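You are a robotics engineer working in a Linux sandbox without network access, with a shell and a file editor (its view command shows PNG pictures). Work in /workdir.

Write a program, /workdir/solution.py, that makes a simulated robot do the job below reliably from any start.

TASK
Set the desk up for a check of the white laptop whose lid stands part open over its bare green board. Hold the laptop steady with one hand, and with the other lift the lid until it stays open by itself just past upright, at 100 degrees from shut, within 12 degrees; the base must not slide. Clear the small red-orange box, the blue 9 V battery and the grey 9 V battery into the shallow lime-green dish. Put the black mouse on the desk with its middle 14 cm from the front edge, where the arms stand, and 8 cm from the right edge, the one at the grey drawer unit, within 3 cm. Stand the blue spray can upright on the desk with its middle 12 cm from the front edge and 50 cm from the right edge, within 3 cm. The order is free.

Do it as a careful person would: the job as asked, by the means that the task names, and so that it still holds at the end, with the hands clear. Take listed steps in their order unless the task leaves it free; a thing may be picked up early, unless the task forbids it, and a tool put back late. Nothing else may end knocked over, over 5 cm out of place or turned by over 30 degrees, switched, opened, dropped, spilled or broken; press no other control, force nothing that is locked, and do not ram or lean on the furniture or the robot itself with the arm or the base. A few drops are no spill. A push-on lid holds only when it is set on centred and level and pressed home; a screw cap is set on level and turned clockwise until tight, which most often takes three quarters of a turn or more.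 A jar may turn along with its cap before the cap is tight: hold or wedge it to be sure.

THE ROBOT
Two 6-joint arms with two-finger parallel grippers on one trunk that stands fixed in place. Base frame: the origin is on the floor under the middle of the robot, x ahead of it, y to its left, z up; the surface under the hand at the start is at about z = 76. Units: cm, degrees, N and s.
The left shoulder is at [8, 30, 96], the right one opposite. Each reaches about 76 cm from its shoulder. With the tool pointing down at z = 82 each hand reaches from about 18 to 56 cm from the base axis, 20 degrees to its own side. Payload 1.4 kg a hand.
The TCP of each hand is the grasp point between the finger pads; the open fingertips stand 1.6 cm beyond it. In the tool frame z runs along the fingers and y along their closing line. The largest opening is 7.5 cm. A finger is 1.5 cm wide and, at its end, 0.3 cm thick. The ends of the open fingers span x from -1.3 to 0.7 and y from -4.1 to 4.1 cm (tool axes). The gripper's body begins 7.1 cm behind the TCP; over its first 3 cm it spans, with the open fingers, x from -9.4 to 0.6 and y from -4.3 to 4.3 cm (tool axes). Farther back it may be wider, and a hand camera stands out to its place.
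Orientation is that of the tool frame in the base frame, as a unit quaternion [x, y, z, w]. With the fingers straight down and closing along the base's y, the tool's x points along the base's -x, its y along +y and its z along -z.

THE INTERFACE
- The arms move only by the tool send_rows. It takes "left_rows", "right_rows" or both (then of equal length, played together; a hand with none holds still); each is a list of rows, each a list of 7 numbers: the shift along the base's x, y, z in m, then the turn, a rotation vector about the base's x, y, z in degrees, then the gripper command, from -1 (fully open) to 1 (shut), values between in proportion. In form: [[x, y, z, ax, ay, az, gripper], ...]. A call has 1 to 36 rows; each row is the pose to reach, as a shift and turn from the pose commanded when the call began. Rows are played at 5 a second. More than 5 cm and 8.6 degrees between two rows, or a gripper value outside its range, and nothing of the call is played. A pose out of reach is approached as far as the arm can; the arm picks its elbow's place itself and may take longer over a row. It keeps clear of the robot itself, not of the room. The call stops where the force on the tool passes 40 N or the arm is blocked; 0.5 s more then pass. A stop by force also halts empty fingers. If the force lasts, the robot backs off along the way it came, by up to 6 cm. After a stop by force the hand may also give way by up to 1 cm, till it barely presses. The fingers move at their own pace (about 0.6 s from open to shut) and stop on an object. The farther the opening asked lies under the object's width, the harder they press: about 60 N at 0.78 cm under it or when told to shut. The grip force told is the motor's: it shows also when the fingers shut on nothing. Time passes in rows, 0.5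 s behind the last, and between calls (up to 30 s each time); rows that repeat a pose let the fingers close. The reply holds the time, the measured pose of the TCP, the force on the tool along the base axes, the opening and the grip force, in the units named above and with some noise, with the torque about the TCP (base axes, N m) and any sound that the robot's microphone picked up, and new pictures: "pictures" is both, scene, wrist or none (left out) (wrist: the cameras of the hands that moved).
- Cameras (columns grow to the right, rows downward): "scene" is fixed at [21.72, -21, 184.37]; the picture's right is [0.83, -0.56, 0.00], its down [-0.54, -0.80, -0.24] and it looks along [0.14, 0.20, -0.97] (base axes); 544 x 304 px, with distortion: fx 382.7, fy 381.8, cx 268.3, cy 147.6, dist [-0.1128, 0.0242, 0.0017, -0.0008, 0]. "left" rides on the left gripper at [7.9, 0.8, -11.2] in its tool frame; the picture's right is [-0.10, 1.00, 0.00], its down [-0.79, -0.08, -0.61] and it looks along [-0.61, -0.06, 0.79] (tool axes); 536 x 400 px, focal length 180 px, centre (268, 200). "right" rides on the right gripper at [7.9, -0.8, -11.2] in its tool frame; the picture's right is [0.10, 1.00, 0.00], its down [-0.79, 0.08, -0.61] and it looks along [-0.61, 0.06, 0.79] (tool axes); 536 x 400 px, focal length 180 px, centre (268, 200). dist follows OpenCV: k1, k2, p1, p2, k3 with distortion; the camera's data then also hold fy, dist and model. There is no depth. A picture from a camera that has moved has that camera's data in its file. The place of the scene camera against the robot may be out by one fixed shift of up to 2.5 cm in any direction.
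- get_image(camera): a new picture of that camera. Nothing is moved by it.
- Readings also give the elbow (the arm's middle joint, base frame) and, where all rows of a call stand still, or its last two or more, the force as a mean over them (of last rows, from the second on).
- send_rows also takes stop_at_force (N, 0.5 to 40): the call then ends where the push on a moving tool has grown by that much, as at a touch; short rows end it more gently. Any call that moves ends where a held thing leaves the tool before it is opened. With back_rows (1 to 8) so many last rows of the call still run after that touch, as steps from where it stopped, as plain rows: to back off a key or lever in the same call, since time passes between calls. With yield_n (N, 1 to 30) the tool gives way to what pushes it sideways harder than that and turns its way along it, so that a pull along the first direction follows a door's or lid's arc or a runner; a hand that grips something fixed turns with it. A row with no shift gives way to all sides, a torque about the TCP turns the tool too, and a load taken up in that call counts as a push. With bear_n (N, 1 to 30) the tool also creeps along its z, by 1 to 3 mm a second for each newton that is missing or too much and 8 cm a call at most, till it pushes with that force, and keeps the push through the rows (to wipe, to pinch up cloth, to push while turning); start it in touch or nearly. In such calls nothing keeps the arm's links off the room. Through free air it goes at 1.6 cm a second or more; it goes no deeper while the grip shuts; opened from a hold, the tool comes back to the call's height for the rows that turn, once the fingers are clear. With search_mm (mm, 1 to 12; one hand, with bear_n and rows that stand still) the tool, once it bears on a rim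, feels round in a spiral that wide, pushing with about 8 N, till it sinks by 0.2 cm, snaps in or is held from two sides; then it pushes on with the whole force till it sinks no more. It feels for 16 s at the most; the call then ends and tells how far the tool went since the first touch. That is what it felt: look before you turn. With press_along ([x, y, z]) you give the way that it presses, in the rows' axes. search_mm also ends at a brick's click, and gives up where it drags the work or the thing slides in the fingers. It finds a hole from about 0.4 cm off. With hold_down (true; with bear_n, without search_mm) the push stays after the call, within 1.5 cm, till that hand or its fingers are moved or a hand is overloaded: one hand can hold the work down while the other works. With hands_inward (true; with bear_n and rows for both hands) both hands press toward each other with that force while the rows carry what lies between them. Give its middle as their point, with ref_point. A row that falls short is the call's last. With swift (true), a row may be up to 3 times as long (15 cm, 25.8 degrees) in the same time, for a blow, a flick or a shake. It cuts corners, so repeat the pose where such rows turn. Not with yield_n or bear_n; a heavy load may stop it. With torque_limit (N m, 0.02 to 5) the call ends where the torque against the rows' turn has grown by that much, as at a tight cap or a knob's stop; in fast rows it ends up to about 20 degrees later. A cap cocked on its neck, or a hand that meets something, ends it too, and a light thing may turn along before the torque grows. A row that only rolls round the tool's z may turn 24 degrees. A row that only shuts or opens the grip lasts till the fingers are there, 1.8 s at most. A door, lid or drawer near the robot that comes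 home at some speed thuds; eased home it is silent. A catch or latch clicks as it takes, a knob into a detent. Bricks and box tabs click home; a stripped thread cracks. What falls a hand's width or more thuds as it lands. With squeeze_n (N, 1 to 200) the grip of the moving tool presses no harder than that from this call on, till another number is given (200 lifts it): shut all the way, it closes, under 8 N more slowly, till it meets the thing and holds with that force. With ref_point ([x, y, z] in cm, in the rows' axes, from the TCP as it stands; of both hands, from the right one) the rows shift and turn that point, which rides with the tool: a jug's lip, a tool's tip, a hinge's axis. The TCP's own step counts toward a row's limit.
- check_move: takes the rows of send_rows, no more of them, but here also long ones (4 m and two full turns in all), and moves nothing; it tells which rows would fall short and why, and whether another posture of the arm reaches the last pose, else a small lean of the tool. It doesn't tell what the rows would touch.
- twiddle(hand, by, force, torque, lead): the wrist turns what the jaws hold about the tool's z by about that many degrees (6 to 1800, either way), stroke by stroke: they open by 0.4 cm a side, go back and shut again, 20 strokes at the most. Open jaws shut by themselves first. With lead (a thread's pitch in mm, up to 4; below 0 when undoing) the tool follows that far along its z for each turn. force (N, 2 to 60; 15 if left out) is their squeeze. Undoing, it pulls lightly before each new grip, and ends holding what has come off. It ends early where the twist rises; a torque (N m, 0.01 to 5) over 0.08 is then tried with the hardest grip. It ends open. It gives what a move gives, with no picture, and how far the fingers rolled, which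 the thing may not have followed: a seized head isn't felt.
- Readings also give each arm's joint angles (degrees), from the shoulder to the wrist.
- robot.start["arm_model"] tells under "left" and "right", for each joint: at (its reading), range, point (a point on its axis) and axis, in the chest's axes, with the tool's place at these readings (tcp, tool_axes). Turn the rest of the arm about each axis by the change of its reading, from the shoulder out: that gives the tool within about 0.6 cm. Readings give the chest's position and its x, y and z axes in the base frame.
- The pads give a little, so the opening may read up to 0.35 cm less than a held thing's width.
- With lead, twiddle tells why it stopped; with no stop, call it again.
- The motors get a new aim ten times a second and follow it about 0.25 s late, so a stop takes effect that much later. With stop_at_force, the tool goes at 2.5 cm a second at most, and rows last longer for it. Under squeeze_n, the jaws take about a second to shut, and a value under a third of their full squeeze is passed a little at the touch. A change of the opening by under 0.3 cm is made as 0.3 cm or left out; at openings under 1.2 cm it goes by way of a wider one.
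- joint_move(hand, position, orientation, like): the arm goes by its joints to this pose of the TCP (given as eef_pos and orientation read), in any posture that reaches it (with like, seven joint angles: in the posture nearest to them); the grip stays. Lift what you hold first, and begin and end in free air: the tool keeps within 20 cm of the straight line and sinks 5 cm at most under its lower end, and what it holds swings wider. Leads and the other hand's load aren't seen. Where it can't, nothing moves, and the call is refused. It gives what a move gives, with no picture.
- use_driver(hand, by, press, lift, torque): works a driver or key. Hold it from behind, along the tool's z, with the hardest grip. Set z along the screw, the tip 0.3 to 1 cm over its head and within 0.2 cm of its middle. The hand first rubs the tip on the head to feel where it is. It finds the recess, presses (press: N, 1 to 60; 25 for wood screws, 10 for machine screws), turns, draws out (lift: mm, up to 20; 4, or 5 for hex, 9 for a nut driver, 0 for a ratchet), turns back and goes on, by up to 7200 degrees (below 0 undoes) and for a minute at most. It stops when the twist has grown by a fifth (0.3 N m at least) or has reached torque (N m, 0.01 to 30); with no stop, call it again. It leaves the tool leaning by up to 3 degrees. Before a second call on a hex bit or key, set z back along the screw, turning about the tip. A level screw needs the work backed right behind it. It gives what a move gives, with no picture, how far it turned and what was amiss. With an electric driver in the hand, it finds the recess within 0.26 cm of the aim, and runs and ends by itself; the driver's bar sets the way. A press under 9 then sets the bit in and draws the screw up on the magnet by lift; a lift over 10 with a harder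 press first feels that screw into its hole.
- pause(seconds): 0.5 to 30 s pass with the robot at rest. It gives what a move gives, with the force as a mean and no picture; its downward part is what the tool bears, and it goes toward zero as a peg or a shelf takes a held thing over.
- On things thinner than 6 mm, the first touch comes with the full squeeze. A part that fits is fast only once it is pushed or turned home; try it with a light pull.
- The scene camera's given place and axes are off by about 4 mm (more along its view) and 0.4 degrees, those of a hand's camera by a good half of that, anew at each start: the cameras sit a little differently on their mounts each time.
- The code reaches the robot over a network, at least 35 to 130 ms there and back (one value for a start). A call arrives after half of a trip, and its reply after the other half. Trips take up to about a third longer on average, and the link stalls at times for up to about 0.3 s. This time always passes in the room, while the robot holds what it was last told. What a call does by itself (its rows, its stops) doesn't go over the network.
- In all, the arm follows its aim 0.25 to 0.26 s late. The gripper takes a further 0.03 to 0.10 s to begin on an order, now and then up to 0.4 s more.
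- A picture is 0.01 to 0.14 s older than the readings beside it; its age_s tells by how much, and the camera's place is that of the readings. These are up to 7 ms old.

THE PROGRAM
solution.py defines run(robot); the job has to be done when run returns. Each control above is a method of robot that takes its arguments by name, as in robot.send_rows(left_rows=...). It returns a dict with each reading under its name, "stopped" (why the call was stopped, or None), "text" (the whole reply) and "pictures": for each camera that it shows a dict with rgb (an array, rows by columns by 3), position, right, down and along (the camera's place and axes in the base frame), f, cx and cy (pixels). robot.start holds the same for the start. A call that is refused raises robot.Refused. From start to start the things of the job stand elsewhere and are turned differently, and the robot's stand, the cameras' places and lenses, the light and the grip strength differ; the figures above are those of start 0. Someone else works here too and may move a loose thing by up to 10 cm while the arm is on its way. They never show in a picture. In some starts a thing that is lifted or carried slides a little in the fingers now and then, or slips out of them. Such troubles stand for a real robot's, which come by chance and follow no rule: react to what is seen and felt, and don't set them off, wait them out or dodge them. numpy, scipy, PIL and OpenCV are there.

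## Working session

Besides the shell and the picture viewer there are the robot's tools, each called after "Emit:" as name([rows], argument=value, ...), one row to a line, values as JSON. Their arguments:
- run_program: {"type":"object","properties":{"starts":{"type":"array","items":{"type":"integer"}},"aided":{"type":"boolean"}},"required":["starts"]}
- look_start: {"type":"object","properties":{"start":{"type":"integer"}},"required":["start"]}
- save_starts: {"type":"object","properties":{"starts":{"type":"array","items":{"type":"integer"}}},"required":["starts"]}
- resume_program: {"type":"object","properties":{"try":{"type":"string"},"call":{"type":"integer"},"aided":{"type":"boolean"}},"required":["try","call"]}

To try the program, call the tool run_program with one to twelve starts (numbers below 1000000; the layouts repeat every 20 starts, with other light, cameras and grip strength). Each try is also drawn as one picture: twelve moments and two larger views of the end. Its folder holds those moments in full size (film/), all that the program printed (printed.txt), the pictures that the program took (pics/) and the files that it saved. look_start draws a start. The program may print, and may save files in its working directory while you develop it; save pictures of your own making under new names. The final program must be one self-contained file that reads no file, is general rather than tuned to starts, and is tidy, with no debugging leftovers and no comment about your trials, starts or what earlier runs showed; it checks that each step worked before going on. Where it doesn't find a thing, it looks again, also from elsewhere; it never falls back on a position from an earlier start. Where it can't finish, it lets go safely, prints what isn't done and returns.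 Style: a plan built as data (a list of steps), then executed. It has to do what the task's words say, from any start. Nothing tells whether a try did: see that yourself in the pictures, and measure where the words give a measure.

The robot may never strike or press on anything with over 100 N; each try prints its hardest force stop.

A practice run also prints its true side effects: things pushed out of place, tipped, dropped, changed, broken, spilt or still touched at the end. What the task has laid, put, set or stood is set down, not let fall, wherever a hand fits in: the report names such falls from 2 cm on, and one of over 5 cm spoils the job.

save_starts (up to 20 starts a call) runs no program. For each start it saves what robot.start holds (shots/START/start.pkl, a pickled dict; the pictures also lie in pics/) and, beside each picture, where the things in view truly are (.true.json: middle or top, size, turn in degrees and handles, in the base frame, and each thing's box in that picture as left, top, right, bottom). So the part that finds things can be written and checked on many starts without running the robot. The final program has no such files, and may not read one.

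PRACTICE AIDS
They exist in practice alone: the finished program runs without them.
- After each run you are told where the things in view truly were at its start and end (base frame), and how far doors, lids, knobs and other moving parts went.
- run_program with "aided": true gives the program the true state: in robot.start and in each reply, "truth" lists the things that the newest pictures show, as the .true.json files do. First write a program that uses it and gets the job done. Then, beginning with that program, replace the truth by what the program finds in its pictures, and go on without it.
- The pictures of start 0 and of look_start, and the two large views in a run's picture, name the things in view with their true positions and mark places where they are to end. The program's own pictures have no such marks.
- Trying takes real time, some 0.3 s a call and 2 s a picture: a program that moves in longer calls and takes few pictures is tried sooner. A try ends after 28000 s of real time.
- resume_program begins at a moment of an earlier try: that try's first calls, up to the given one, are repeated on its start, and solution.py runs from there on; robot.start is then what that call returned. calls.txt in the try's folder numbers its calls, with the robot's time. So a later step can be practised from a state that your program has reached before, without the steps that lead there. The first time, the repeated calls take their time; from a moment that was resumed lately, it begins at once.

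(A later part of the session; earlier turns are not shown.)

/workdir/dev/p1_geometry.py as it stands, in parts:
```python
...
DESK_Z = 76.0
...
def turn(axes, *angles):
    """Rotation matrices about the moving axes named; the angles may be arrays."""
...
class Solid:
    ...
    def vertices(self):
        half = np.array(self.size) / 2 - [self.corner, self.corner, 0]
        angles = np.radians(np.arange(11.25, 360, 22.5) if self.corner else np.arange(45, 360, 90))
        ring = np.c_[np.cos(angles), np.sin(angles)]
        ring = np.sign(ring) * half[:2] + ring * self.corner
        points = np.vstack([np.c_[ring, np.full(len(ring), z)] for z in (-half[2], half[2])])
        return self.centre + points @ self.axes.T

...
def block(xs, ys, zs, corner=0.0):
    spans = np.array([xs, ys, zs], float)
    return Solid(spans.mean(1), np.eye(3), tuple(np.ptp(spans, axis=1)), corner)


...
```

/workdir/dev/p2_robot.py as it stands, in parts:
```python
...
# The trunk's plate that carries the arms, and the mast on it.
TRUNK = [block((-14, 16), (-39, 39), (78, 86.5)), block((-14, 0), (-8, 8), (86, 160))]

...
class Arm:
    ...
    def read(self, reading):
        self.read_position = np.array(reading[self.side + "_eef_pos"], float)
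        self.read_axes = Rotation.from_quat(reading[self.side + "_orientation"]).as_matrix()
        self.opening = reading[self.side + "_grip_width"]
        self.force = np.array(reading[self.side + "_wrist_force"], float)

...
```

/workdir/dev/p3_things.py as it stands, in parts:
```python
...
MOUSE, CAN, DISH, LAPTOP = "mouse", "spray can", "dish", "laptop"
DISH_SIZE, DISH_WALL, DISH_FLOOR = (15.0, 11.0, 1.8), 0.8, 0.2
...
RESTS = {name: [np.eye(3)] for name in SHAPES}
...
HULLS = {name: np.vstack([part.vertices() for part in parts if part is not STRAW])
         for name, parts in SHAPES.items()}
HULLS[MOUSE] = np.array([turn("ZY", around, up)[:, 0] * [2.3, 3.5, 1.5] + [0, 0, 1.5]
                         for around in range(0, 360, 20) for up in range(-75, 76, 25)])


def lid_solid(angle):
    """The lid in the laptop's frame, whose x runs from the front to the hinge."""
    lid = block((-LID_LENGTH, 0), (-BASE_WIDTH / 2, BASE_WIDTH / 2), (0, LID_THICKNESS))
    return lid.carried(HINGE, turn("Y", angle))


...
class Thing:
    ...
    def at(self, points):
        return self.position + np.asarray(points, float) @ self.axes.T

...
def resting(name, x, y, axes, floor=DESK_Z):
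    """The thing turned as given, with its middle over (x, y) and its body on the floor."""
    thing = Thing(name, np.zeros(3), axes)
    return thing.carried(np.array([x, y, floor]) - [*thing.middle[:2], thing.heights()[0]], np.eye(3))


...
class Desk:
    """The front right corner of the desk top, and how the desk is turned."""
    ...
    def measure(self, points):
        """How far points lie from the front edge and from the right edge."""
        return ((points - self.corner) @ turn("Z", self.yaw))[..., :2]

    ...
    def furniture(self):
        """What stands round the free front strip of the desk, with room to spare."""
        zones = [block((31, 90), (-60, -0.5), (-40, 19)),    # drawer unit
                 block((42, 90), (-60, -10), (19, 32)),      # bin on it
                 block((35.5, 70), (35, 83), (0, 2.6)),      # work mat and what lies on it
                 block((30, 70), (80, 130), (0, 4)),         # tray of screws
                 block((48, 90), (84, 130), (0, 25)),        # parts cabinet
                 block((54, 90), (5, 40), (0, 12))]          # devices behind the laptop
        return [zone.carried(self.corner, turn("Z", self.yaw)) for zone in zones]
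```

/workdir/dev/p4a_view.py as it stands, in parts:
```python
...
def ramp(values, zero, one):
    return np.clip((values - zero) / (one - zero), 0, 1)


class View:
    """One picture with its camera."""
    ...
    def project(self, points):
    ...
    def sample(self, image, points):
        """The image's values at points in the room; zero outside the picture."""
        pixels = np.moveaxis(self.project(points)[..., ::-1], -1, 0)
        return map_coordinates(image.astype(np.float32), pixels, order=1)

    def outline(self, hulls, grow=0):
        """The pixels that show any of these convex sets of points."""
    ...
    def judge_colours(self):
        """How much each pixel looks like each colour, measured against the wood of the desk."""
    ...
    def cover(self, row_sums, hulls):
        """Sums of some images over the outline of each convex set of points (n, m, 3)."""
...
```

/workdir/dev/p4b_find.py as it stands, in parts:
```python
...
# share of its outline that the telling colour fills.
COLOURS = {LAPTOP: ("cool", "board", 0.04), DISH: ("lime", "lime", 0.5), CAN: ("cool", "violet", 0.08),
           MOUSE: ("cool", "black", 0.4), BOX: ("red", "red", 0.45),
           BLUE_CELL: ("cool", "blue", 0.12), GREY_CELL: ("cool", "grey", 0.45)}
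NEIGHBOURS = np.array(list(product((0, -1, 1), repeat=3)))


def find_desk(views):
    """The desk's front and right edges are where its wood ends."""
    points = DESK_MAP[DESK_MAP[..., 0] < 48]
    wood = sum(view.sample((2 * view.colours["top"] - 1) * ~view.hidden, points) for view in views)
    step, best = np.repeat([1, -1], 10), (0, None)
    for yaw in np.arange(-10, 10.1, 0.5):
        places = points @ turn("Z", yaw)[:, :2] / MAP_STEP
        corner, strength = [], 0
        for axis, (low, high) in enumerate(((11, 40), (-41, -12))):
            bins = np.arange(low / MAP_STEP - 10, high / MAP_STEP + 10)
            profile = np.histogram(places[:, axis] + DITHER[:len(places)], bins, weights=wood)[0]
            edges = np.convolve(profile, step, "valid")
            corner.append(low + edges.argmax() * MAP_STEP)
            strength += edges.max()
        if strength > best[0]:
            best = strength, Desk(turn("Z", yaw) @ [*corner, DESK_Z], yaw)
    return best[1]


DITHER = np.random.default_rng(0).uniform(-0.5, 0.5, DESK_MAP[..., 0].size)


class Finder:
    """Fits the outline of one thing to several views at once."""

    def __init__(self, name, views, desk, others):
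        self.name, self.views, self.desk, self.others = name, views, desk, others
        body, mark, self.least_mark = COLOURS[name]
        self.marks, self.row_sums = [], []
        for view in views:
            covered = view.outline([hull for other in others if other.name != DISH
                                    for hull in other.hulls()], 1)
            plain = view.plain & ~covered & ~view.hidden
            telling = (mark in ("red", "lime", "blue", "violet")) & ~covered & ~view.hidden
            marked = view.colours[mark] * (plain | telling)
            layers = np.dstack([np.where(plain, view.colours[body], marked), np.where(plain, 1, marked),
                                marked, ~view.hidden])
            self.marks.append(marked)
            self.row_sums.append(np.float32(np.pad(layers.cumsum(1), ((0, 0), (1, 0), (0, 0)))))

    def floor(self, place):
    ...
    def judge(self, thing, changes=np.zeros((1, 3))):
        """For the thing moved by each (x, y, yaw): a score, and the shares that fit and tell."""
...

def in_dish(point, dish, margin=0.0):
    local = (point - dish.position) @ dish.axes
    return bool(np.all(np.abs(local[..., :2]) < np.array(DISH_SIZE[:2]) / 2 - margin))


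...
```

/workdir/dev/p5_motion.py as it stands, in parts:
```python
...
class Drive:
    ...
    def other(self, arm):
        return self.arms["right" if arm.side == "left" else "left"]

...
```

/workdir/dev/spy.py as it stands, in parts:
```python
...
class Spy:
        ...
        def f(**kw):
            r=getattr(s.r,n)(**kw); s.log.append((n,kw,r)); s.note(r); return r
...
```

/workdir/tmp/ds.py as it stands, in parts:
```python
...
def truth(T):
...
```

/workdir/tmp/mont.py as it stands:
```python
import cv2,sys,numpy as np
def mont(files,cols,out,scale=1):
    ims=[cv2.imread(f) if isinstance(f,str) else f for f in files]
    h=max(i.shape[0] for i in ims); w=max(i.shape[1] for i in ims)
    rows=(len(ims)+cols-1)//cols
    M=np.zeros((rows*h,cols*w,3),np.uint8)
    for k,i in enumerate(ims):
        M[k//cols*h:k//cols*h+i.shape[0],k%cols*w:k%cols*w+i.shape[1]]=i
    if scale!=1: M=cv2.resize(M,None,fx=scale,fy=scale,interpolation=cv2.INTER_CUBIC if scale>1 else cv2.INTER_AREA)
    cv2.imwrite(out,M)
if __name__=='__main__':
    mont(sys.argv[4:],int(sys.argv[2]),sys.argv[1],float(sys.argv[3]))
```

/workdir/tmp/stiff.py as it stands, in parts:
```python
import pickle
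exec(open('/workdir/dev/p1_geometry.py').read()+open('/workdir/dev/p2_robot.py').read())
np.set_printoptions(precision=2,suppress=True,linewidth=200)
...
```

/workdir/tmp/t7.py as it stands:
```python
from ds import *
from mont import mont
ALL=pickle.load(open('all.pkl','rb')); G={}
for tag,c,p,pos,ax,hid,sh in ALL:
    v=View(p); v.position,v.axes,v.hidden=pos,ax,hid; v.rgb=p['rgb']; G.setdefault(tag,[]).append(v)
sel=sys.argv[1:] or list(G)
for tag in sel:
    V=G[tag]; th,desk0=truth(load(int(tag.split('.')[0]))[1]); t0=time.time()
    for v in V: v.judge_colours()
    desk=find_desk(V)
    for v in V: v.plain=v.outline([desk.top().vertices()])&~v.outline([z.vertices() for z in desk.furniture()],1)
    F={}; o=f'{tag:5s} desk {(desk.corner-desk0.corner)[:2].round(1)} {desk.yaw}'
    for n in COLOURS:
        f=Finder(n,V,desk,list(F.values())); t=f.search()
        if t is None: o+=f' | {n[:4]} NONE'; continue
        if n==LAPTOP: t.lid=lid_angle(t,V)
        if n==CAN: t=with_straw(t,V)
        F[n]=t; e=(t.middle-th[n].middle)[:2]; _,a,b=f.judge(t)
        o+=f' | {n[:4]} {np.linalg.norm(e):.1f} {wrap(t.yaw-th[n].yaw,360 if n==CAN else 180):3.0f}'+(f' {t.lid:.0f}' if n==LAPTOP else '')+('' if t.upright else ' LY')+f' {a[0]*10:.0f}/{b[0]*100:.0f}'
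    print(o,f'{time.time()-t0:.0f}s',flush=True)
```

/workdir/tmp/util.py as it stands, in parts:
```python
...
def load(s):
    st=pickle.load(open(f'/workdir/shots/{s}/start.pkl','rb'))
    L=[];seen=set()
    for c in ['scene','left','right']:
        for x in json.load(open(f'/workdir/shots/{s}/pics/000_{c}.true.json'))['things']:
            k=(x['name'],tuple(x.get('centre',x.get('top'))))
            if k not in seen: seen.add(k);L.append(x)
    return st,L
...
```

View /workdir/tmp/a.png

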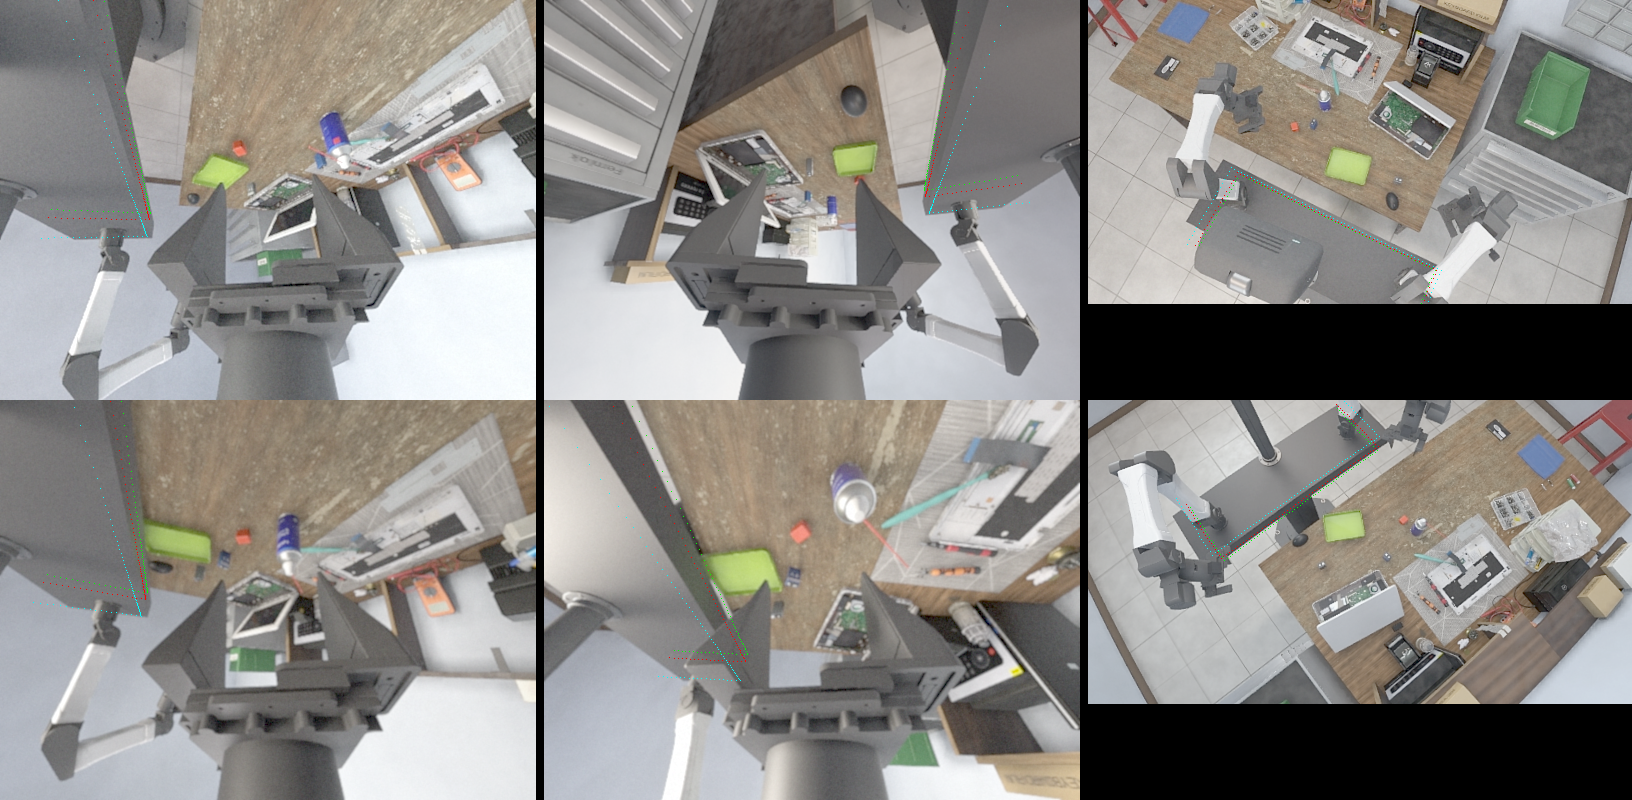

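```bash
cd /workdir; python3 - <<'E'
s=open('dev/p3_things.py').read()
s=s.replace('''HULLS[MOUSE] = np.array([turn("ZY", around, up)[:, 0] * [2.3, 3.5, 1.5] + [0, 0, 1.5]
                         for around in range(0, 360, 20) for up in range(-75, 76, 25)])''','''HULLS[MOUSE] = np.array([turn("ZY", around, -up)[:, 0] * [2.15, 3.4, 2.2] + [0, 0, 0.8]
                         for around in range(0, 360, 20) for up in range(-20, 81, 20)])''')
s=s.replace("block((35.5, 70), (35, 83), (0, 2.6)),  ","block((34.5, 70), (34, 84), (0, 2.6)),  ")
open('dev/p3_things.py','w').write(s)
s=open('dev/p2_robot.py').read()
s=s.replace("block((-14, 16), (-39, 39), (78, 86.5))","block((-14, 16.2), (-39, 39), (79, 86.3))")
open('dev/p2_robot.py','w').write(s)
s=open('dev/p4b_find.py').read()
a=s.index('def find_desk'); b=s.index('def in_dish')
s=s[:a]+'''def find_desk(views):
    """The desk's front and right edges are where its wood ends."""
    points = DESK_MAP[DESK_MAP[..., 0] < 48]
    points = points + np.random.default_rng(0).uniform(-0.5, 0.5, points.shape) * [MAP_STEP, MAP_STEP, 0]
    wood = 0
    for view in views:
        # Only a camera in front of the trunk sees past it, down to the desk's edge.
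        past_trunk = (points[:, 0] < 18.5) & (view.position[0] > 19)
        weight = np.where(past_trunk, 1, view.sample(~view.hidden, points) * 0.5)
        wood = wood + weight * view.sample(2 * view.colours["top"] - 1, points)
    step, best = np.repeat([1, -1], 10), (0, None)
    for yaw in np.arange(-10, 10.1, 0.5):
        places = points @ turn("Z", yaw)[:, :2] / MAP_STEP
        corner, strength = [], 0
        for axis, (low, high) in enumerate(((12.5, 40), (-41, -12))):
            bins = np.arange(low / MAP_STEP - 10, high / MAP_STEP + 10)
            edges = np.convolve(np.histogram(places[:, axis], bins, weights=wood)[0], step, "valid")
            corner.append(low + edges.argmax() * MAP_STEP)
            strength += edges.max()
        if strength > best[0]:
            best = strength, Desk(turn("Z", yaw) @ [*corner, DESK_Z], yaw)
    return best[1]


class Finder:
    """Fits the outline of one thing to several views at once."""

    def __init__(self, name, views, desk, others):
        self.name, self.views, self.desk, self.others = name, views, desk, others
        body, mark, self.least_mark = COLOURS[name]
        self.marks, self.row_sums = [], []
        for view in views:
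            covered = view.hidden | view.outline(
                [hull for other in others if other.name != DISH for hull in other.hulls()], 1)
            plain = view.plain & ~covered
            marked = view.colours[mark] * (~covered if mark in VIVID else plain)
            layers = np.dstack([np.where(plain, view.colours[body], marked), np.where(plain, 1, marked),
                                marked, np.ones_like(marked)])
            self.marks.append(marked)
            self.row_sums.append(np.float32(np.pad(layers.cumsum(1), ((0, 0), (1, 0), (0, 0)))))

    def put(self, place, axes):
        held = any(in_dish(np.r_[place[:2], DESK_Z], dish) for dish in self.others if dish.name == DISH)
        return resting(self.name, *place[:2], axes, DESK_Z + DISH_FLOOR * held)

    def sums(self, thing, margin, changes=np.zeros((1, 3))):
        """How much of the thing's grown outline is its colour, is judged, is marked and is in
        the picture, with the thing moved by each (x, y, yaw)."""
        hull = HULLS[self.name]
        middle = (hull.min(0) + hull.max(0)) / 2
        hull = thing.at(middle + (hull - middle) * np.maximum(1 + 2 * margin / np.ptp(hull, axis=0), 0))
        hulls = ((hull - thing.middle) @ turn("Z", changes[:, 2]).transpose(0, 2, 1)
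                 + (thing.middle + changes * [1, 1, 0])[:, None])
        return sum(view.cover(sums, hulls) * np.linalg.norm(thing.middle - view.position) / view.focal[0]
                   for view, sums in zip(self.views, self.row_sums))

    def scores(self, thing, changes):
        """High where the thing's colour reaches its outline and stops there."""
        core, whole, wider = (self.sums(thing, margin, changes) for margin in (-2.0, 0.0, 0.8))
        return 2 * (whole - core)[0] - (whole - core)[1] - (wider - whole)[0]

    def rate(self, thing):
        """The share of the thing that is seen, and how well that bears it out, from 0 to 1."""
        whole, wider = (self.sums(thing, margin)[:, 0] for margin in (0.0, 1.0))
        body, judged, marked, pictured = whole + 1e-3
        ring = wider - whole + 1e-3
        apart = (ring[1] - ring[0]) / (ring[1] + 0.3 * (ring[3] - ring[1]))
        self.info = (judged / pictured, body / judged, apart, marked / judged)
        return judged / pictured, (ramp(body / judged, 0.3, 0.95) * ramp(apart, 0, 0.8)
                                   * ramp(marked / judged, 0.5 * self.least_mark, 1.5 * self.least_mark))

    def refine(self, thing, spread, yaws):
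        """The best score and place of the thing near where it is, resting as it does."""
        offsets = np.linspace(-spread, spread, 5)
        changes = np.array(list(product(offsets, offsets, yaws)))
        best = changes[self.scores(thing, changes).argmax()]
        step = np.array([spread / 3, spread / 3, 10.0 * (len(yaws) > 1)])
        for _ in range(30):
            scores = self.scores(thing, best + NEIGHBOURS * step)
            best = best + NEIGHBOURS[scores.argmax()] * step
            step = step * (0.5 if scores.argmax() == 0 else 1)
            if step[0] < 0.03:
                break
        return scores.max(), self.put(thing.middle[:2] + best[:2], turn("Z", best[2]) @ thing.axes)

    def fit_near(self, place, spread):
        """The best fit near a place, in any way that the thing can rest."""
        fits = []
        for k, rest in enumerate(RESTS[self.name]):
            yaws = np.arange(-90, 90, 22.5)
            if self.name == LAPTOP:
                yaws = np.arange(-40, 41, 10)
            elif self.name == CAN:
                yaws = np.arange(0, 360, 22.5) if k else [0]
            score, thing = self.refine(self.put(place, rest), spread, yaws)
            fits.append((score - 0.15 * abs(score) * (k > 0), thing))
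        return max(fits, key=lambda fit: fit[0])[1]

    def search(self, last_seen=None):
        """The most convincing fit on the free part of the desk, or None."""
        size = np.ptp(HULLS[self.name], axis=0)
        points = DESK_MAP[::2, ::2]
        heat = sum(view.sample(marked, points + [0, 0, size[2] * share])
                   for view, marked in zip(self.views, self.marks) for share in (0.25, 0.6))
        heat = cv2.GaussianBlur(heat, (0, 0), min(size[0] / 2, 6))
        from_front, from_right = np.moveaxis(self.desk.measure(points), -1, 0)
        heat *= (from_front > 0) & (from_front < 44) & (from_right > 0) & (from_right < 80)
        best, best_rating = None, CONVINCING
        for _ in range(4):
            place = points[np.unravel_index(heat.argmax(), heat.shape)]
            heat[np.linalg.norm(points - place, axis=-1) < 2 + size[1] / 2] = 0
            thing = self.fit_near(place, 0.6 + size[0] / 4)
            seen, rating = self.rate(thing)
            rating *= ramp(seen, 0.1, 0.6)
            if last_seen is not None and np.linalg.norm(thing.middle - last_seen) > 14:
                rating *= 0.7
            self.log.append((thing.middle, rating, np.array(self.info)))
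            if rating > best_rating:
                best, best_rating = thing, rating
            if rating > 0.85:
                break
        return best


'''+s[b:]
s=s.replace('''NEIGHBOURS = ''','''VIVID = ("red", "lime", "blue", "violet")
CONVINCING = 0.35
NEIGHBOURS = ''')
s=s.replace("        self.marks, self.row_sums = [], []\n","        self.marks, self.row_sums = [], []\n        self.log = []\n")
open('dev/p4b_find.py','w').write(s)
s=open('tmp/t7.py').read()
s=s.replace("_,a,b=f.judge(t)","a,b=f.rate(t)").replace("f' {a[0]*10:.0f}/{b[0]*100:.0f}'","f' {a*10:.0f}/{b*100:.0f}'")
s=s.replace("        if t is None:","        if len(sys.argv)==2: print(n,th[n].middle,*f.log,sep='\\n   ')\n        if t is None:")
open('tmp/t7.py','w').write(s)
E
cd tmp; cat > flt.py <<'E'
import sys
for l in sys.stdin:
    P=l.strip().split('|'); bad=[]
    for p in P[1:]:
        w=p.split()
        if w[1]=='NONE' or float(w[1])>1.0 or 'LY' in p or (w[0]=='spra' and abs(float(w[2])-20)>8) or (w[0]=='lapt' and abs(float(w[3])-55)>4) or float([x for x in w if '/' in x][0].split('/')[1])<55: bad.append(p)
    print(P[0],*bad)
E
python3 t4.py >/dev/null; python3 t7.py 1.0 2.0 3.0 4.0 5.0 6.0 1.1 5.1 6.1 1.2 3.2 6.2;  python3 t7.py $(for i in $(seq 0 39); do echo $i.s; done) | python3 flt.py
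```

```text
1.0   desk [-0.2 -0.2] 0.0 | lapt 0.5   0 54 8/59 | dish 0.2   2 10/100 | spra 0.3  21 7/73 | mous 0.3   4 10/96 | red- 0.1   6 7/92 | blue 0.2  -0 7/65 | grey 0.1  12 6/84 3s
2.0   desk [-0.5 -0.2] 0.0 | lapt 0.2  -1 54 7/67 | dish 0.2  -0 9/100 | spra 0.2  18 7/81 | mous 0.1  -1 10/81 | red- 0.1  -6 8/91 | blue 0.1   4 8/99 | grey 0.2 -14 7/78 3s
3.0   desk [0.5 0. ] 0.0 | lapt 0.9  -0 53 8/63 | dish 0.9  -1 9/100 | spra 0.6  19 7/83 | mous 0.4   2 10/85 | red- 0.6   1 7/90 | blue 0.6  36 6/96 | grey 0.8  -7 10/72 3s
4.0   desk [-0.8  0.1] -0.5 | lapt 0.4  -1 53 7/66 | dish 0.0   0 9/100 | spra 0.1  20 7/76 | mous 0.4  13 10/94 | red- 0.1   1 9/79 | blue 0.1 -12 8/83 | grey 0.0  -3 7/82 3s
5.0   desk [-0.2 -0.6] 0.5 | lapt 0.3  -2 53 7/70 | dish 0.7  -0 8/100 | spra 0.8  20 5/80 | mous 0.8   2 10/80 | red- 0.7  48 9/60 | blue 0.8 -10 7/93 | grey 0.8   6 8/63 4s
6.0   desk [-0.5 -0.2] 0.0 | lapt 0.1   1 55 7/38 | dish 0.1  -0 9/100 | spra 0.2  21 7/78 | mous 0.4 -14 10/96 | red- 0.1  -3 10/85 | blue 0.1  -5 8/67 | grey 0.1   4 6/85 3s
1.1   desk [-0.5  0.2] 0.0 | lapt 0.2  -0 54 7/55 | dish 0.2   1 10/100 | spra 0.4  21 6/80 | mous 0.4  -0 9/100 | red- 0.1  85 10/92 | blue 0.3   2 5/56 | grey 0.2   4 5/82 3s
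5.1   desk [-0.2 -0.2] 0.0 | lapt 0.6  -1 53 7/69 | dish 0.6  -2 9/100 | spra 0.8  20 7/92 | mous 0.8  -3 10/96 | red- 0.7   0 10/67 | blue 0.8  -3 9/96 | grey 0.6  -3 8/71 2s
6.1   desk [-0.5  0. ] 0.0 | lapt 0.2   0 54 7/60 | dish 0.1  -0 10/100 | spra 0.3  21 5/81 | mous 0.3  -3 10/100 | red- 0.2   3 10/89 | blue 0.2   8 6/77 | grey 0.3  -0 5/87 3s
1.2   desk [-7.   0.8] 0.0 | lapt 0.2   1 54 7/65 | dish 0.3  -0 10/100 | spra NONE | mous 0.4  -3 8/98 | red- 0.1   4 10/95 | blue 12.3   6 LY 8/62 | grey 38.4 -66 LY 10/42 3s
3.2   desk [0.5 0.2] 0.0 | lapt 1.9  -0 50 7/80 | dish 0.9   0 8/100 | spra 0.6  22 8/89 | mous 0.4   7 7/85 | red- 0.7   0 10/91 | blue 0.6 -15 10/95 | grey 0.6  -3 10/82 2s
6.2   desk [-7.   0.2] 0.0 | lapt 0.1   1 55 7/65 | dish 0.1  -1 9/100 | spra 0.1  18 4/70 | mous 0.4  -4 6/83 | red- 0.1   1 10/95 | blue NONE | grey 0.3   8 10/87 3s
0.s   desk [-2.  0.] 0.0 
1.s   desk [-0.5 -0.2] 0.0   lapt NONE   blue 0.4  16 6/52   grey 11.5  55 LY 6/43 3s
2.s   desk [-0.8  0. ] 0.0   lapt NONE   spra 0.3 138 4/70   grey 25.3  72 LY 5/52 2s
3.s   desk [0.8 0.2] 0.0   lapt NONE   grey NONE 1s
4.s   desk [-0.2  0.2] 0.0   spra NONE 
5.s   desk [-0.5 -0.5] 0.0   dish 3.3  89 9/100   blue NONE   grey 37.8  65 10/92 2s
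6.s   desk [-7.  -0.2] 0.0   lapt NONE   blue 0.1   4 5/48   grey NONE 2s
7.s   desk [2.2 0. ] 0.0   lapt NONE   grey NONE 1s
8.s   desk [-1.3 -0.2] -0.5   lapt NONE   spra 0.4 139 6/78   grey 23.2  60 LY 6/53 2s
9.s   desk [-2.  0.] 0.0   spra NONE 
10.s  desk [-1.2  0.4] 0.5   spra NONE 
11.s  desk [-0.8 -0.5] 0.0 
12.s  desk [-0.5  0. ] 0.0   lapt NONE   grey 33.3  78 LY 6/52 2s
13.s  desk [-1.8 -0.4] -0.5   spra NONE 
14.s  desk [ 0.8 -0.1] 0.5 
15.s  desk [ 0.1 -0.3] 0.5   lapt NONE   spra NONE   mous NONE   grey 17.6 -13 LY 6/39 2s
16.s  desk [-0.4 -0.4] 1.0   lapt NONE   spra NONE   mous NONE   grey 24.7  38 LY 7/44 2s
17.s  desk [-0.5 -0.4] 1.0 
18.s  desk [-0.4 -0.2] 1.0 
19.s  desk [-0.5 -1.2] 0.0   lapt NONE   dish 1.4  -0 10/99   spra 1.0  47 5/71   mous NONE   grey 24.6  80 LY 6/52 2s
20.s  desk [-0.4 -0.2] 1.0   dish 2.8  90 10/95   spra NONE   mous 1.1 -13 10/71 
21.s  desk [-1.  -0.2] -0.5   lapt NONE   blue 0.3  88 6/51   grey 10.5  19 LY 6/53 2s
22.s  desk [-0.5  0. ] 0.0 
23.s  desk [0.5 0.2] 0.0   lapt NONE 
24.s  desk [-0.7  0.2] 0.5   lapt NONE   spra NONE   mous NONE   grey NONE 2s
25.s  desk [ 0.9 -0.8] 1.5   lapt NONE   blue NONE   grey 12.8 -75 LY 10/56 2s
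26.s  desk [-0.5  0. ] 0.0   lapt NONE   spra 0.3 -93 6/89   grey 20.0 -89 LY 6/53 1s
27.s  desk [2.2 0.1] -0.5 
28.s  desk [-1.  0.] 0.0   lapt NONE   spra 0.5 -179 6/78   grey 23.2  58 LY 5/50 2s
29.s  desk [-0.4 -0.2] 1.0   spra NONE 
30.s  desk [-1.2 -0.3] 0.5   spra NONE 
31.s  desk [-0.2  0.2] 0.0 
32.s  desk [-0.5 -0.3] 0.5 
33.s  desk [-1.6  0.4] -1.0 
34.s  desk [ 1.  -0.5] 1.0 
35.s  desk [-0.8  0.2] 0.0   spra NONE 
36.s  desk [-0.4 -0.2] 1.0   lapt NONE   spra NONE   mous NONE   grey 24.0  52 LY 6/39 2s
37.s  desk [-0.7 -0.3] 0.5 
38.s  desk [-0.4 -0.2] 1.0   spra NONE 
39.s  desk [-0.   0.7] 0.5   lapt 1.1   0 53 4/61   spra 0.9  53 5/68 
```

```bash
cd /workdir; python3 - <<'E'
s=open('dev/p4b_find.py').read()
s=s.replace("view.sample(~view.hidden, points) * 0.5)","view.sample(~view.hidden, points))")
s=s.replace('''        core, whole, wider = (self.sums(thing, margin, changes) for margin in (-2.0, 0.0, 0.8))
        return 2 * (whole - core)[0] - (whole - core)[1] - (wider - whole)[0]
''','''        whole, wider = (self.sums(thing, margin, changes) for margin in (0.0, 0.8))
        scores = 2 * whole[0] - whole[1] - (wider - whole)[0]
        if self.name == LAPTOP:
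            core = self.sums(thing, -2.0, changes)
            scores -= 0.8 * (2 * core[0] - core[1])
        return scores
''')
s=s.replace("ramp(apart, 0, 0.8)","ramp(apart, 0, 0.4 if self.name == LAPTOP else 0.75)").replace('"board", 0.04','"board", 0.03')
open('dev/p4b_find.py','w').write(s)
E
cd tmp; python3 t7.py 1.2 | head -24; python3 t7.py 9.s | grep -A4 spray; python3 t7.py 1.s | grep -A4 laptop;  python3 t7.py 16.s | grep -A4 -E "laptop|mouse"
```

```text
laptop
   [61.7 -9.3 76.9]
   (array([63.59, -9.8 , 76.9 ]), np.float64(0.9525225564977121), array([0.78, 0.92, 0.46, 0.14]))
dish
   [34.8  0.8 76. ]
   (array([34.96,  0.59, 76.  ]), np.float64(1.0), array([0.96, 0.98, 0.86, 0.98]))
spray can
   [52.8 27.8 80.5]
   (array([52.65, 27.72, 80.5 ]), np.float64(0.7584828531666344), array([0.68, 0.9 , 0.62, 0.39]))
   (array([52.66, 27.68, 80.5 ]), np.float64(0.7570983227394024), array([0.68, 0.9 , 0.62, 0.39]))
   (array([52.64, 27.73, 80.5 ]), np.float64(0.7586019185877919), array([0.68, 0.9 , 0.62, 0.39]))
   (array([60.22, 16.99, 80.5 ]), np.float64(0.0), array([0.03, 0.82, 0.35, 0.  ]))
mouse
   [ 29.7 -18.9  77.5]
   (array([ 29.86, -19.26,  77.5 ]), np.float64(0.9810352363873572), array([0.78, 0.94, 0.87, 0.75]))
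red-orange box
   [36.6 13.8 77.2]
   (array([36.55, 13.7 , 77.2 ]), np.float64(0.9490553272410552), array([1.  , 0.92, 0.95, 0.92]))
blue battery
   [59.3 17.  78.4]
   (array([59.1 , 17.16, 78.4 ]), np.float64(0.6087753191421111), array([0.59, 0.99, 0.47, 0.91]))
   (array([61.9, 22.9, 76.9]), np.float64(0.19595736945265532), array([0.45, 1.  , 0.21, 1.  ]))
   (array([65.29, 25.14, 77.3 ]), np.float64(5.760609814729403e-07), array([0.46, 1.  , 0.  , 1.  ]))
   (array([68.31, 27.16, 77.3 ]), np.float64(6.08008773636531e-07), array([0.37, 1.  , 0.  , 1.  ]))
spray can
   [49.3 23.7 80.5]
   (array([49.55, 23.52, 80.5 ]), np.float64(0.3824443280498397), array([0.38, 0.99, 0.52, 0.49]))
   (array([49.57, 23.52, 80.5 ]), np.float64(0.3789662794941444), array([0.38, 0.99, 0.51, 0.49]))
   (array([49.58, 23.53, 80.5 ]), np.float64(0.3802003509626404), array([0.38, 0.99, 0.51, 0.49]))
laptop
   [61.7 -9.3 76.9]
   (array([61.76, -9.04, 76.9 ]), np.float64(0.5782133260494164), array([0.39, 0.99, 0.43, 0.13]))
   (array([61.7 , -8.97, 76.9 ]), np.float64(0.5789475259133274), array([0.39, 0.98, 0.43, 0.13]))
   (array([61.77, -9.04, 76.9 ]), np.float64(0.5780508237310593), array([0.39, 0.99, 0.43, 0.13]))
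laptop
   [ 56.7 -14.3  76.9]
   (array([ 56.71, -14.48,  76.9 ]), np.float64(0.559551494461721), array([0.38, 0.98, 0.46, 0.19]))
   (array([ 55.5 , -20.87,  76.9 ]), np.float64(0.3193892570278948), array([0.35, 0.81, 0.32, 0.16]))
   (array([60.21, -3.48, 76.9 ]), np.float64(0.21808229051942796), array([0.26, 0.96, 0.28, 0.29]))
--
mouse
   [ 24.7 -25.7  77.5]
   (array([ 24.59, -26.26,  77.5 ]), np.float64(0.9902856280750019), array([1.  , 0.94, 0.95, 0.87]))
red-orange box
   [36.7 20.7 77.2]
```

```bash
cd /workdir/tmp; cat > t10.py <<'E'
from ds import *
from mont import mont
ALL=pickle.load(open('all.pkl','rb')); ims=[]
for tag,c,p,pos,ax,hid,sh in ALL:
    if (tag,c) not in(('1.2','right'),('3.2','right'),('1.0','right'),('3.1','right')): continue
    v=View(p); v.position,v.axes,v.hidden=pos,ax,hid; th,_=truth(load(int(tag.split('.')[0]))[1]); v.judge_colours()
    for im in (p['rgb'].copy(),np.uint8(255*np.dstack([v.colours['white'],v.colours['cool'],v.colours['cool']]))):
        im=cv2.resize(im[:230,60:330],None,fx=1.5,fy=1.5)
        for h in th[LAPTOP].hulls(): cv2.polylines(im,[cv2.convexHull(np.int32((v.project(h)-[60,0]+.5)*1.5))],True,(255,0,0))
        ims.append(im[...,::-1])
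mont(ims,4,'a.png')
E
python3 t10.py
```

```text
(no output)
```

View /workdir/tmp/a.png

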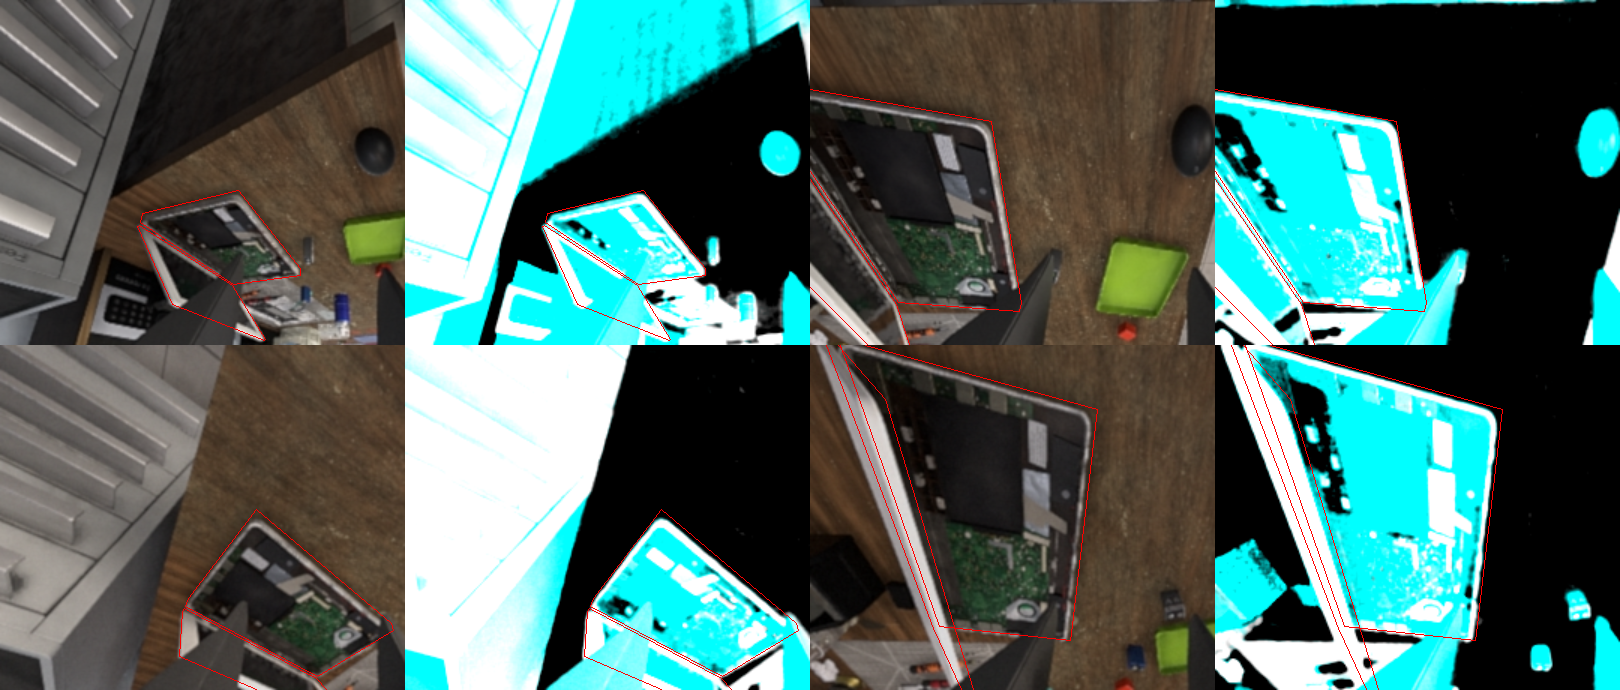

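```bash
cd /workdir; python3 - <<'E'
s=open('dev/p3_things.py').read()
s=s.replace('''

def lid_solid''','''HULLS[LAPTOP] = np.vstack([block((-8.7, 8.7), (-13.3, 13.3), (0, 1), 1.0).vertices(),
                           block((-9.3, 9.3), (-13.95, 13.95), (1, 1.8), 1.4).vertices()])


def lid_solid''')
s=s.replace('''range(-20, 81, 20)])
\n\nHULLS[LAPTOP]''','''range(-20, 81, 20)])
HULLS[LAPTOP]''').replace("range(-20, 81, 20)])HULLS","range(-20, 81, 20)])\nHULLS")
open('dev/p3_things.py','w').write(s)
s=open('dev/p4b_find.py').read()
a=s.index('    def sums('); b=s.index('    def refine')
s=s[:a]+'''    def sums(self, thing, margin, changes=np.zeros((1, 3))):
        """For each view: how much of the thing's grown outline is its colour, is judged, is marked
        and is in the picture, with the thing moved by each (x, y, yaw)."""
        hull = HULLS[self.name]
        middle = (hull.min(0) + hull.max(0)) / 2
        hull = middle + (hull - middle) * np.maximum(1 + 2 * margin / np.ptp(hull, axis=0), 0)
        if self.name == LAPTOP:
            hull[:, 0] = np.minimum(hull[:, 0], 2.0)  # Only the front of the base shows clearly.
        hulls = ((thing.at(hull) - thing.middle) @ turn("Z", changes[:, 2]).transpose(0, 2, 1)
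                 + (thing.middle + changes * [1, 1, 0])[:, None])
        weights = [np.linalg.norm(thing.middle - view.position) / view.focal[0] for view in self.views]
        return np.array([weight * view.cover(sums, hulls)
                         for weight, view, sums in zip(weights, self.views, self.row_sums)])

    def scores(self, thing, changes):
        """High where the thing's colour reaches its outline and stops there."""
        whole, wider = (self.sums(thing, margin, changes).sum(0) for margin in (0.0, 0.8))
        scores = 2 * whole[0] - whole[1] - (wider - whole)[0]
        if self.name == LAPTOP:
            core = self.sums(thing, -2.5, changes).sum(0)
            scores -= 0.8 * (2 * core[0] - core[1])
        return scores

    def rate(self, thing):
        """The share of the thing seen in the best view, and how well the views bear it out."""
        whole, wider = (self.sums(thing, margin)[..., 0] for margin in (0.0, 1.0))
        seen = (whole[:, 1] / (whole[:, 3] + 0.5)).max()
        body, judged, marked, _ = whole.sum(0) + 1e-3
        ring = (wider - whole).sum(0) + 1e-3
        apart = (ring[1] - ring[0]) / (ring[1] + 0.3 * (ring[3] - ring[1]))
        self.info = (seen, body / judged, apart, marked / judged)
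        return seen, (ramp(body / judged, 0.3, 0.92) * ramp(apart, 0, 0.6)
                      * ramp(marked / judged, 0.5 * self.least_mark, 1.5 * self.least_mark))

'''+s[b:]
open('dev/p4b_find.py','w').write(s)
E
cd tmp; (python3 t7.py 1.0 2.0 3.0 4.0 5.0 6.0 1.1 5.1 6.1 1.2 3.2 6.2 > o1.txt &  python3 t7.py $(for i in $(seq 0 39); do echo $i.s; done) | python3 flt.py > o2.txt; wait); cat o1.txt; awk 'NF>6 || 1' o2.txt | cut -c1-150
```

```text
1.0   desk [-0.2 -0.2] 0.0 | lapt 0.5   0 55 10/99 | dish 0.2  -0 10/100 | spra 0.3  21 10/97 | mous 0.3   4 10/100 | red- 0.1   6 10/96 | blue 0.2  -0 7/87 | grey 0.2 -14 10/97 1s
2.0   desk [-0.5 -0.2] 0.0 | lapt 0.6  -0 56 10/100 | dish 0.2   0 10/100 | spra 0.2  18 10/100 | mous 0.1  -1 10/85 | red- 0.1  -6 10/96 | blue 0.1   4 10/100 | grey 0.2 -14 10/81 2s
3.0   desk [0.5 0. ] 0.0 | lapt 0.3  -0 54 10/100 | dish 0.9  -1 10/100 | spra 0.6  19 10/100 | mous 0.4   2 10/89 | red- 0.6   1 10/97 | blue 0.6  36 10/100 | grey 0.8  -7 10/75 2s
4.0   desk [-0.2  0. ] 0.0 | lapt 0.5  -1 55 10/96 | dish 0.0   0 10/100 | spra 0.1  20 10/100 | mous 0.3   9 10/97 | red- 0.1   1 10/83 | blue 0.1 -12 10/100 | grey 0.0  -3 10/86 1s
5.0   desk [-0.2 -0.6] 0.5 | lapt 1.0  -0 55 10/100 | dish 0.6  -1 9/100 | spra 0.8  20 10/100 | mous 0.8   2 10/84 | red- 0.7  48 10/63 | blue 0.8 -10 10/97 | grey 0.8   6 10/66 2s
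6.0   desk [-0.5 -0.2] 0.0 | lapt 0.7   0 56 10/100 | dish 0.1  -0 10/100 | spra 0.2  21 10/100 | mous 0.4 -14 10/100 | red- 0.1  -3 10/89 | blue 0.2  -2 10/90 | grey 0.1   4 10/89 1s
1.1   desk [-0.5  0.2] 0.0 | lapt 0.3   0 55 10/88 | dish 0.2   1 10/100 | spra 0.4  21 10/100 | mous 0.4  -0 10/100 | red- 0.1  85 10/96 | blue 0.3   2 8/74 | grey 0.2   4 10/97 2s
5.1   desk [-0.2 -0.2] 0.0 | lapt 0.9  -1 55 10/100 | dish 0.6  -2 9/100 | spra 0.9  20 9/100 | mous 0.8  -3 10/100 | red- 0.7   0 10/70 | blue 0.8  -3 10/100 | grey 0.6  -3 10/74 2s
6.1   desk [-0.5  0. ] 0.0 | lapt 0.5   0 56 10/96 | dish 0.1  -0 10/100 | spra 0.3  21 10/100 | mous 0.3  -3 10/100 | red- 0.2   3 10/93 | blue 0.2   8 10/100 | grey 0.3  -0 10/93 1s
1.2   desk [-0.5  0.8] 0.0 | lapt 0.3  -0 55 10/89 | dish 0.3  -0 10/100 | spra 0.2  24 10/97 | mous 0.4  -3 10/100 | red- 0.1   4 10/99 | blue 0.3  -0 8/78 | grey 0.2  -1 10/96 2s
3.2   desk [0.5 0.2] 0.0 | lapt 3.7  -4 45 10/64 | dish 0.9   1 9/100 | spra 0.6  22 10/100 | mous 0.4   4 9/100 | red- 0.7   0 10/96 | blue 0.6 -15 10/99 | grey 0.6  -3 10/86 2s
6.2   desk [-0.5  0.2] 0.0 | lapt 0.5   0 56 10/93 | dish 0.1  -0 10/100 | spra 0.1  18 10/100 | mous 0.5  -4 10/100 | red- 0.1   1 10/99 | blue 0.1  -3 10/100 | grey 0.3  -5 10/85 1s
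0.s   desk [-0.5  0. ] 0.0 
1.s   desk [-0.5 -0.2] 0.0 
2.s   desk [-0.8  0. ] 0.0   spra 0.3 138 10/94 
3.s   desk [0.8 0.2] 0.0 
4.s   desk [-0.2  0.2] 0.0 
5.s   desk [-0.5 -0.5] 0.0   blue 16.2 -63 LY 4/75   grey 37.8  65 10/97 2s
6.s   desk [-0.5 -0.2] 0.0 
7.s   desk [2.2 0. ] 0.0 
8.s   desk [-1.3 -0.2] -0.5   spra 0.2 136 10/100 
9.s   desk [-0.8  0.4] -1.0 
10.s  desk [-0.5  0.4] 0.5 
11.s  desk [-0.8 -0.5] 0.0 
12.s  desk [ 0.  -0.1] 0.5 
13.s  desk [-0.8 -0.5] 0.0 
14.s  desk [ 0.8 -0.1] 0.5 
15.s  desk [ 0.1 -0.3] 0.5 
16.s  desk [-0.4 -0.3] 0.5 
17.s  desk [-0.5  0. ] 0.0 
18.s  desk [-0.5  0. ] 0.0 
19.s  desk [-0.5 -1.2] 0.0   lapt 1.6  -1 55 9/80   dish 1.3  -0 10/100   spra 1.1  59 5/85   mous 1.4   5 10/92 
20.s  desk [-0.5  0. ] 0.0 
21.s  desk [-1.  -0.2] -0.5 
22.s  desk [-0.5  0. ] 0.0 
23.s  desk [0.5 0.2] 0.0 
24.s  desk [-0.5  0.2] 0.0 
25.s  desk [ 0.9 -0.8] 1.5   blue NONE   grey 37.8  42 10/100 2s
26.s  desk [-0.5  0. ] 0.0   spra 0.3 -93 10/100 
27.s  desk [2.5 0. ] 0.0 
28.s  desk [-1.  0.] 0.0   spra 0.5 -179 10/100 
29.s  desk [-0.8  0.3] -0.5 
30.s  desk [-0.7 -0.3] 0.5 
31.s  desk [-0.2  0.2] 0.0 
32.s  desk [-0.2 -0.3] 0.5 
33.s  desk [-0.5  0. ] 0.0 
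34.s  desk [ 1.  -0.5] 1.0 
35.s  desk [-0.5  0.2] 0.0 
36.s  desk [-0.5  0. ] 0.0 
37.s  desk [-0.2 -0.2] 0.0 
38.s  desk [-0.2  0. ] 0.0 
39.s  desk [-0.   0.7] 0.5   spra 0.9  53 5/93 
```

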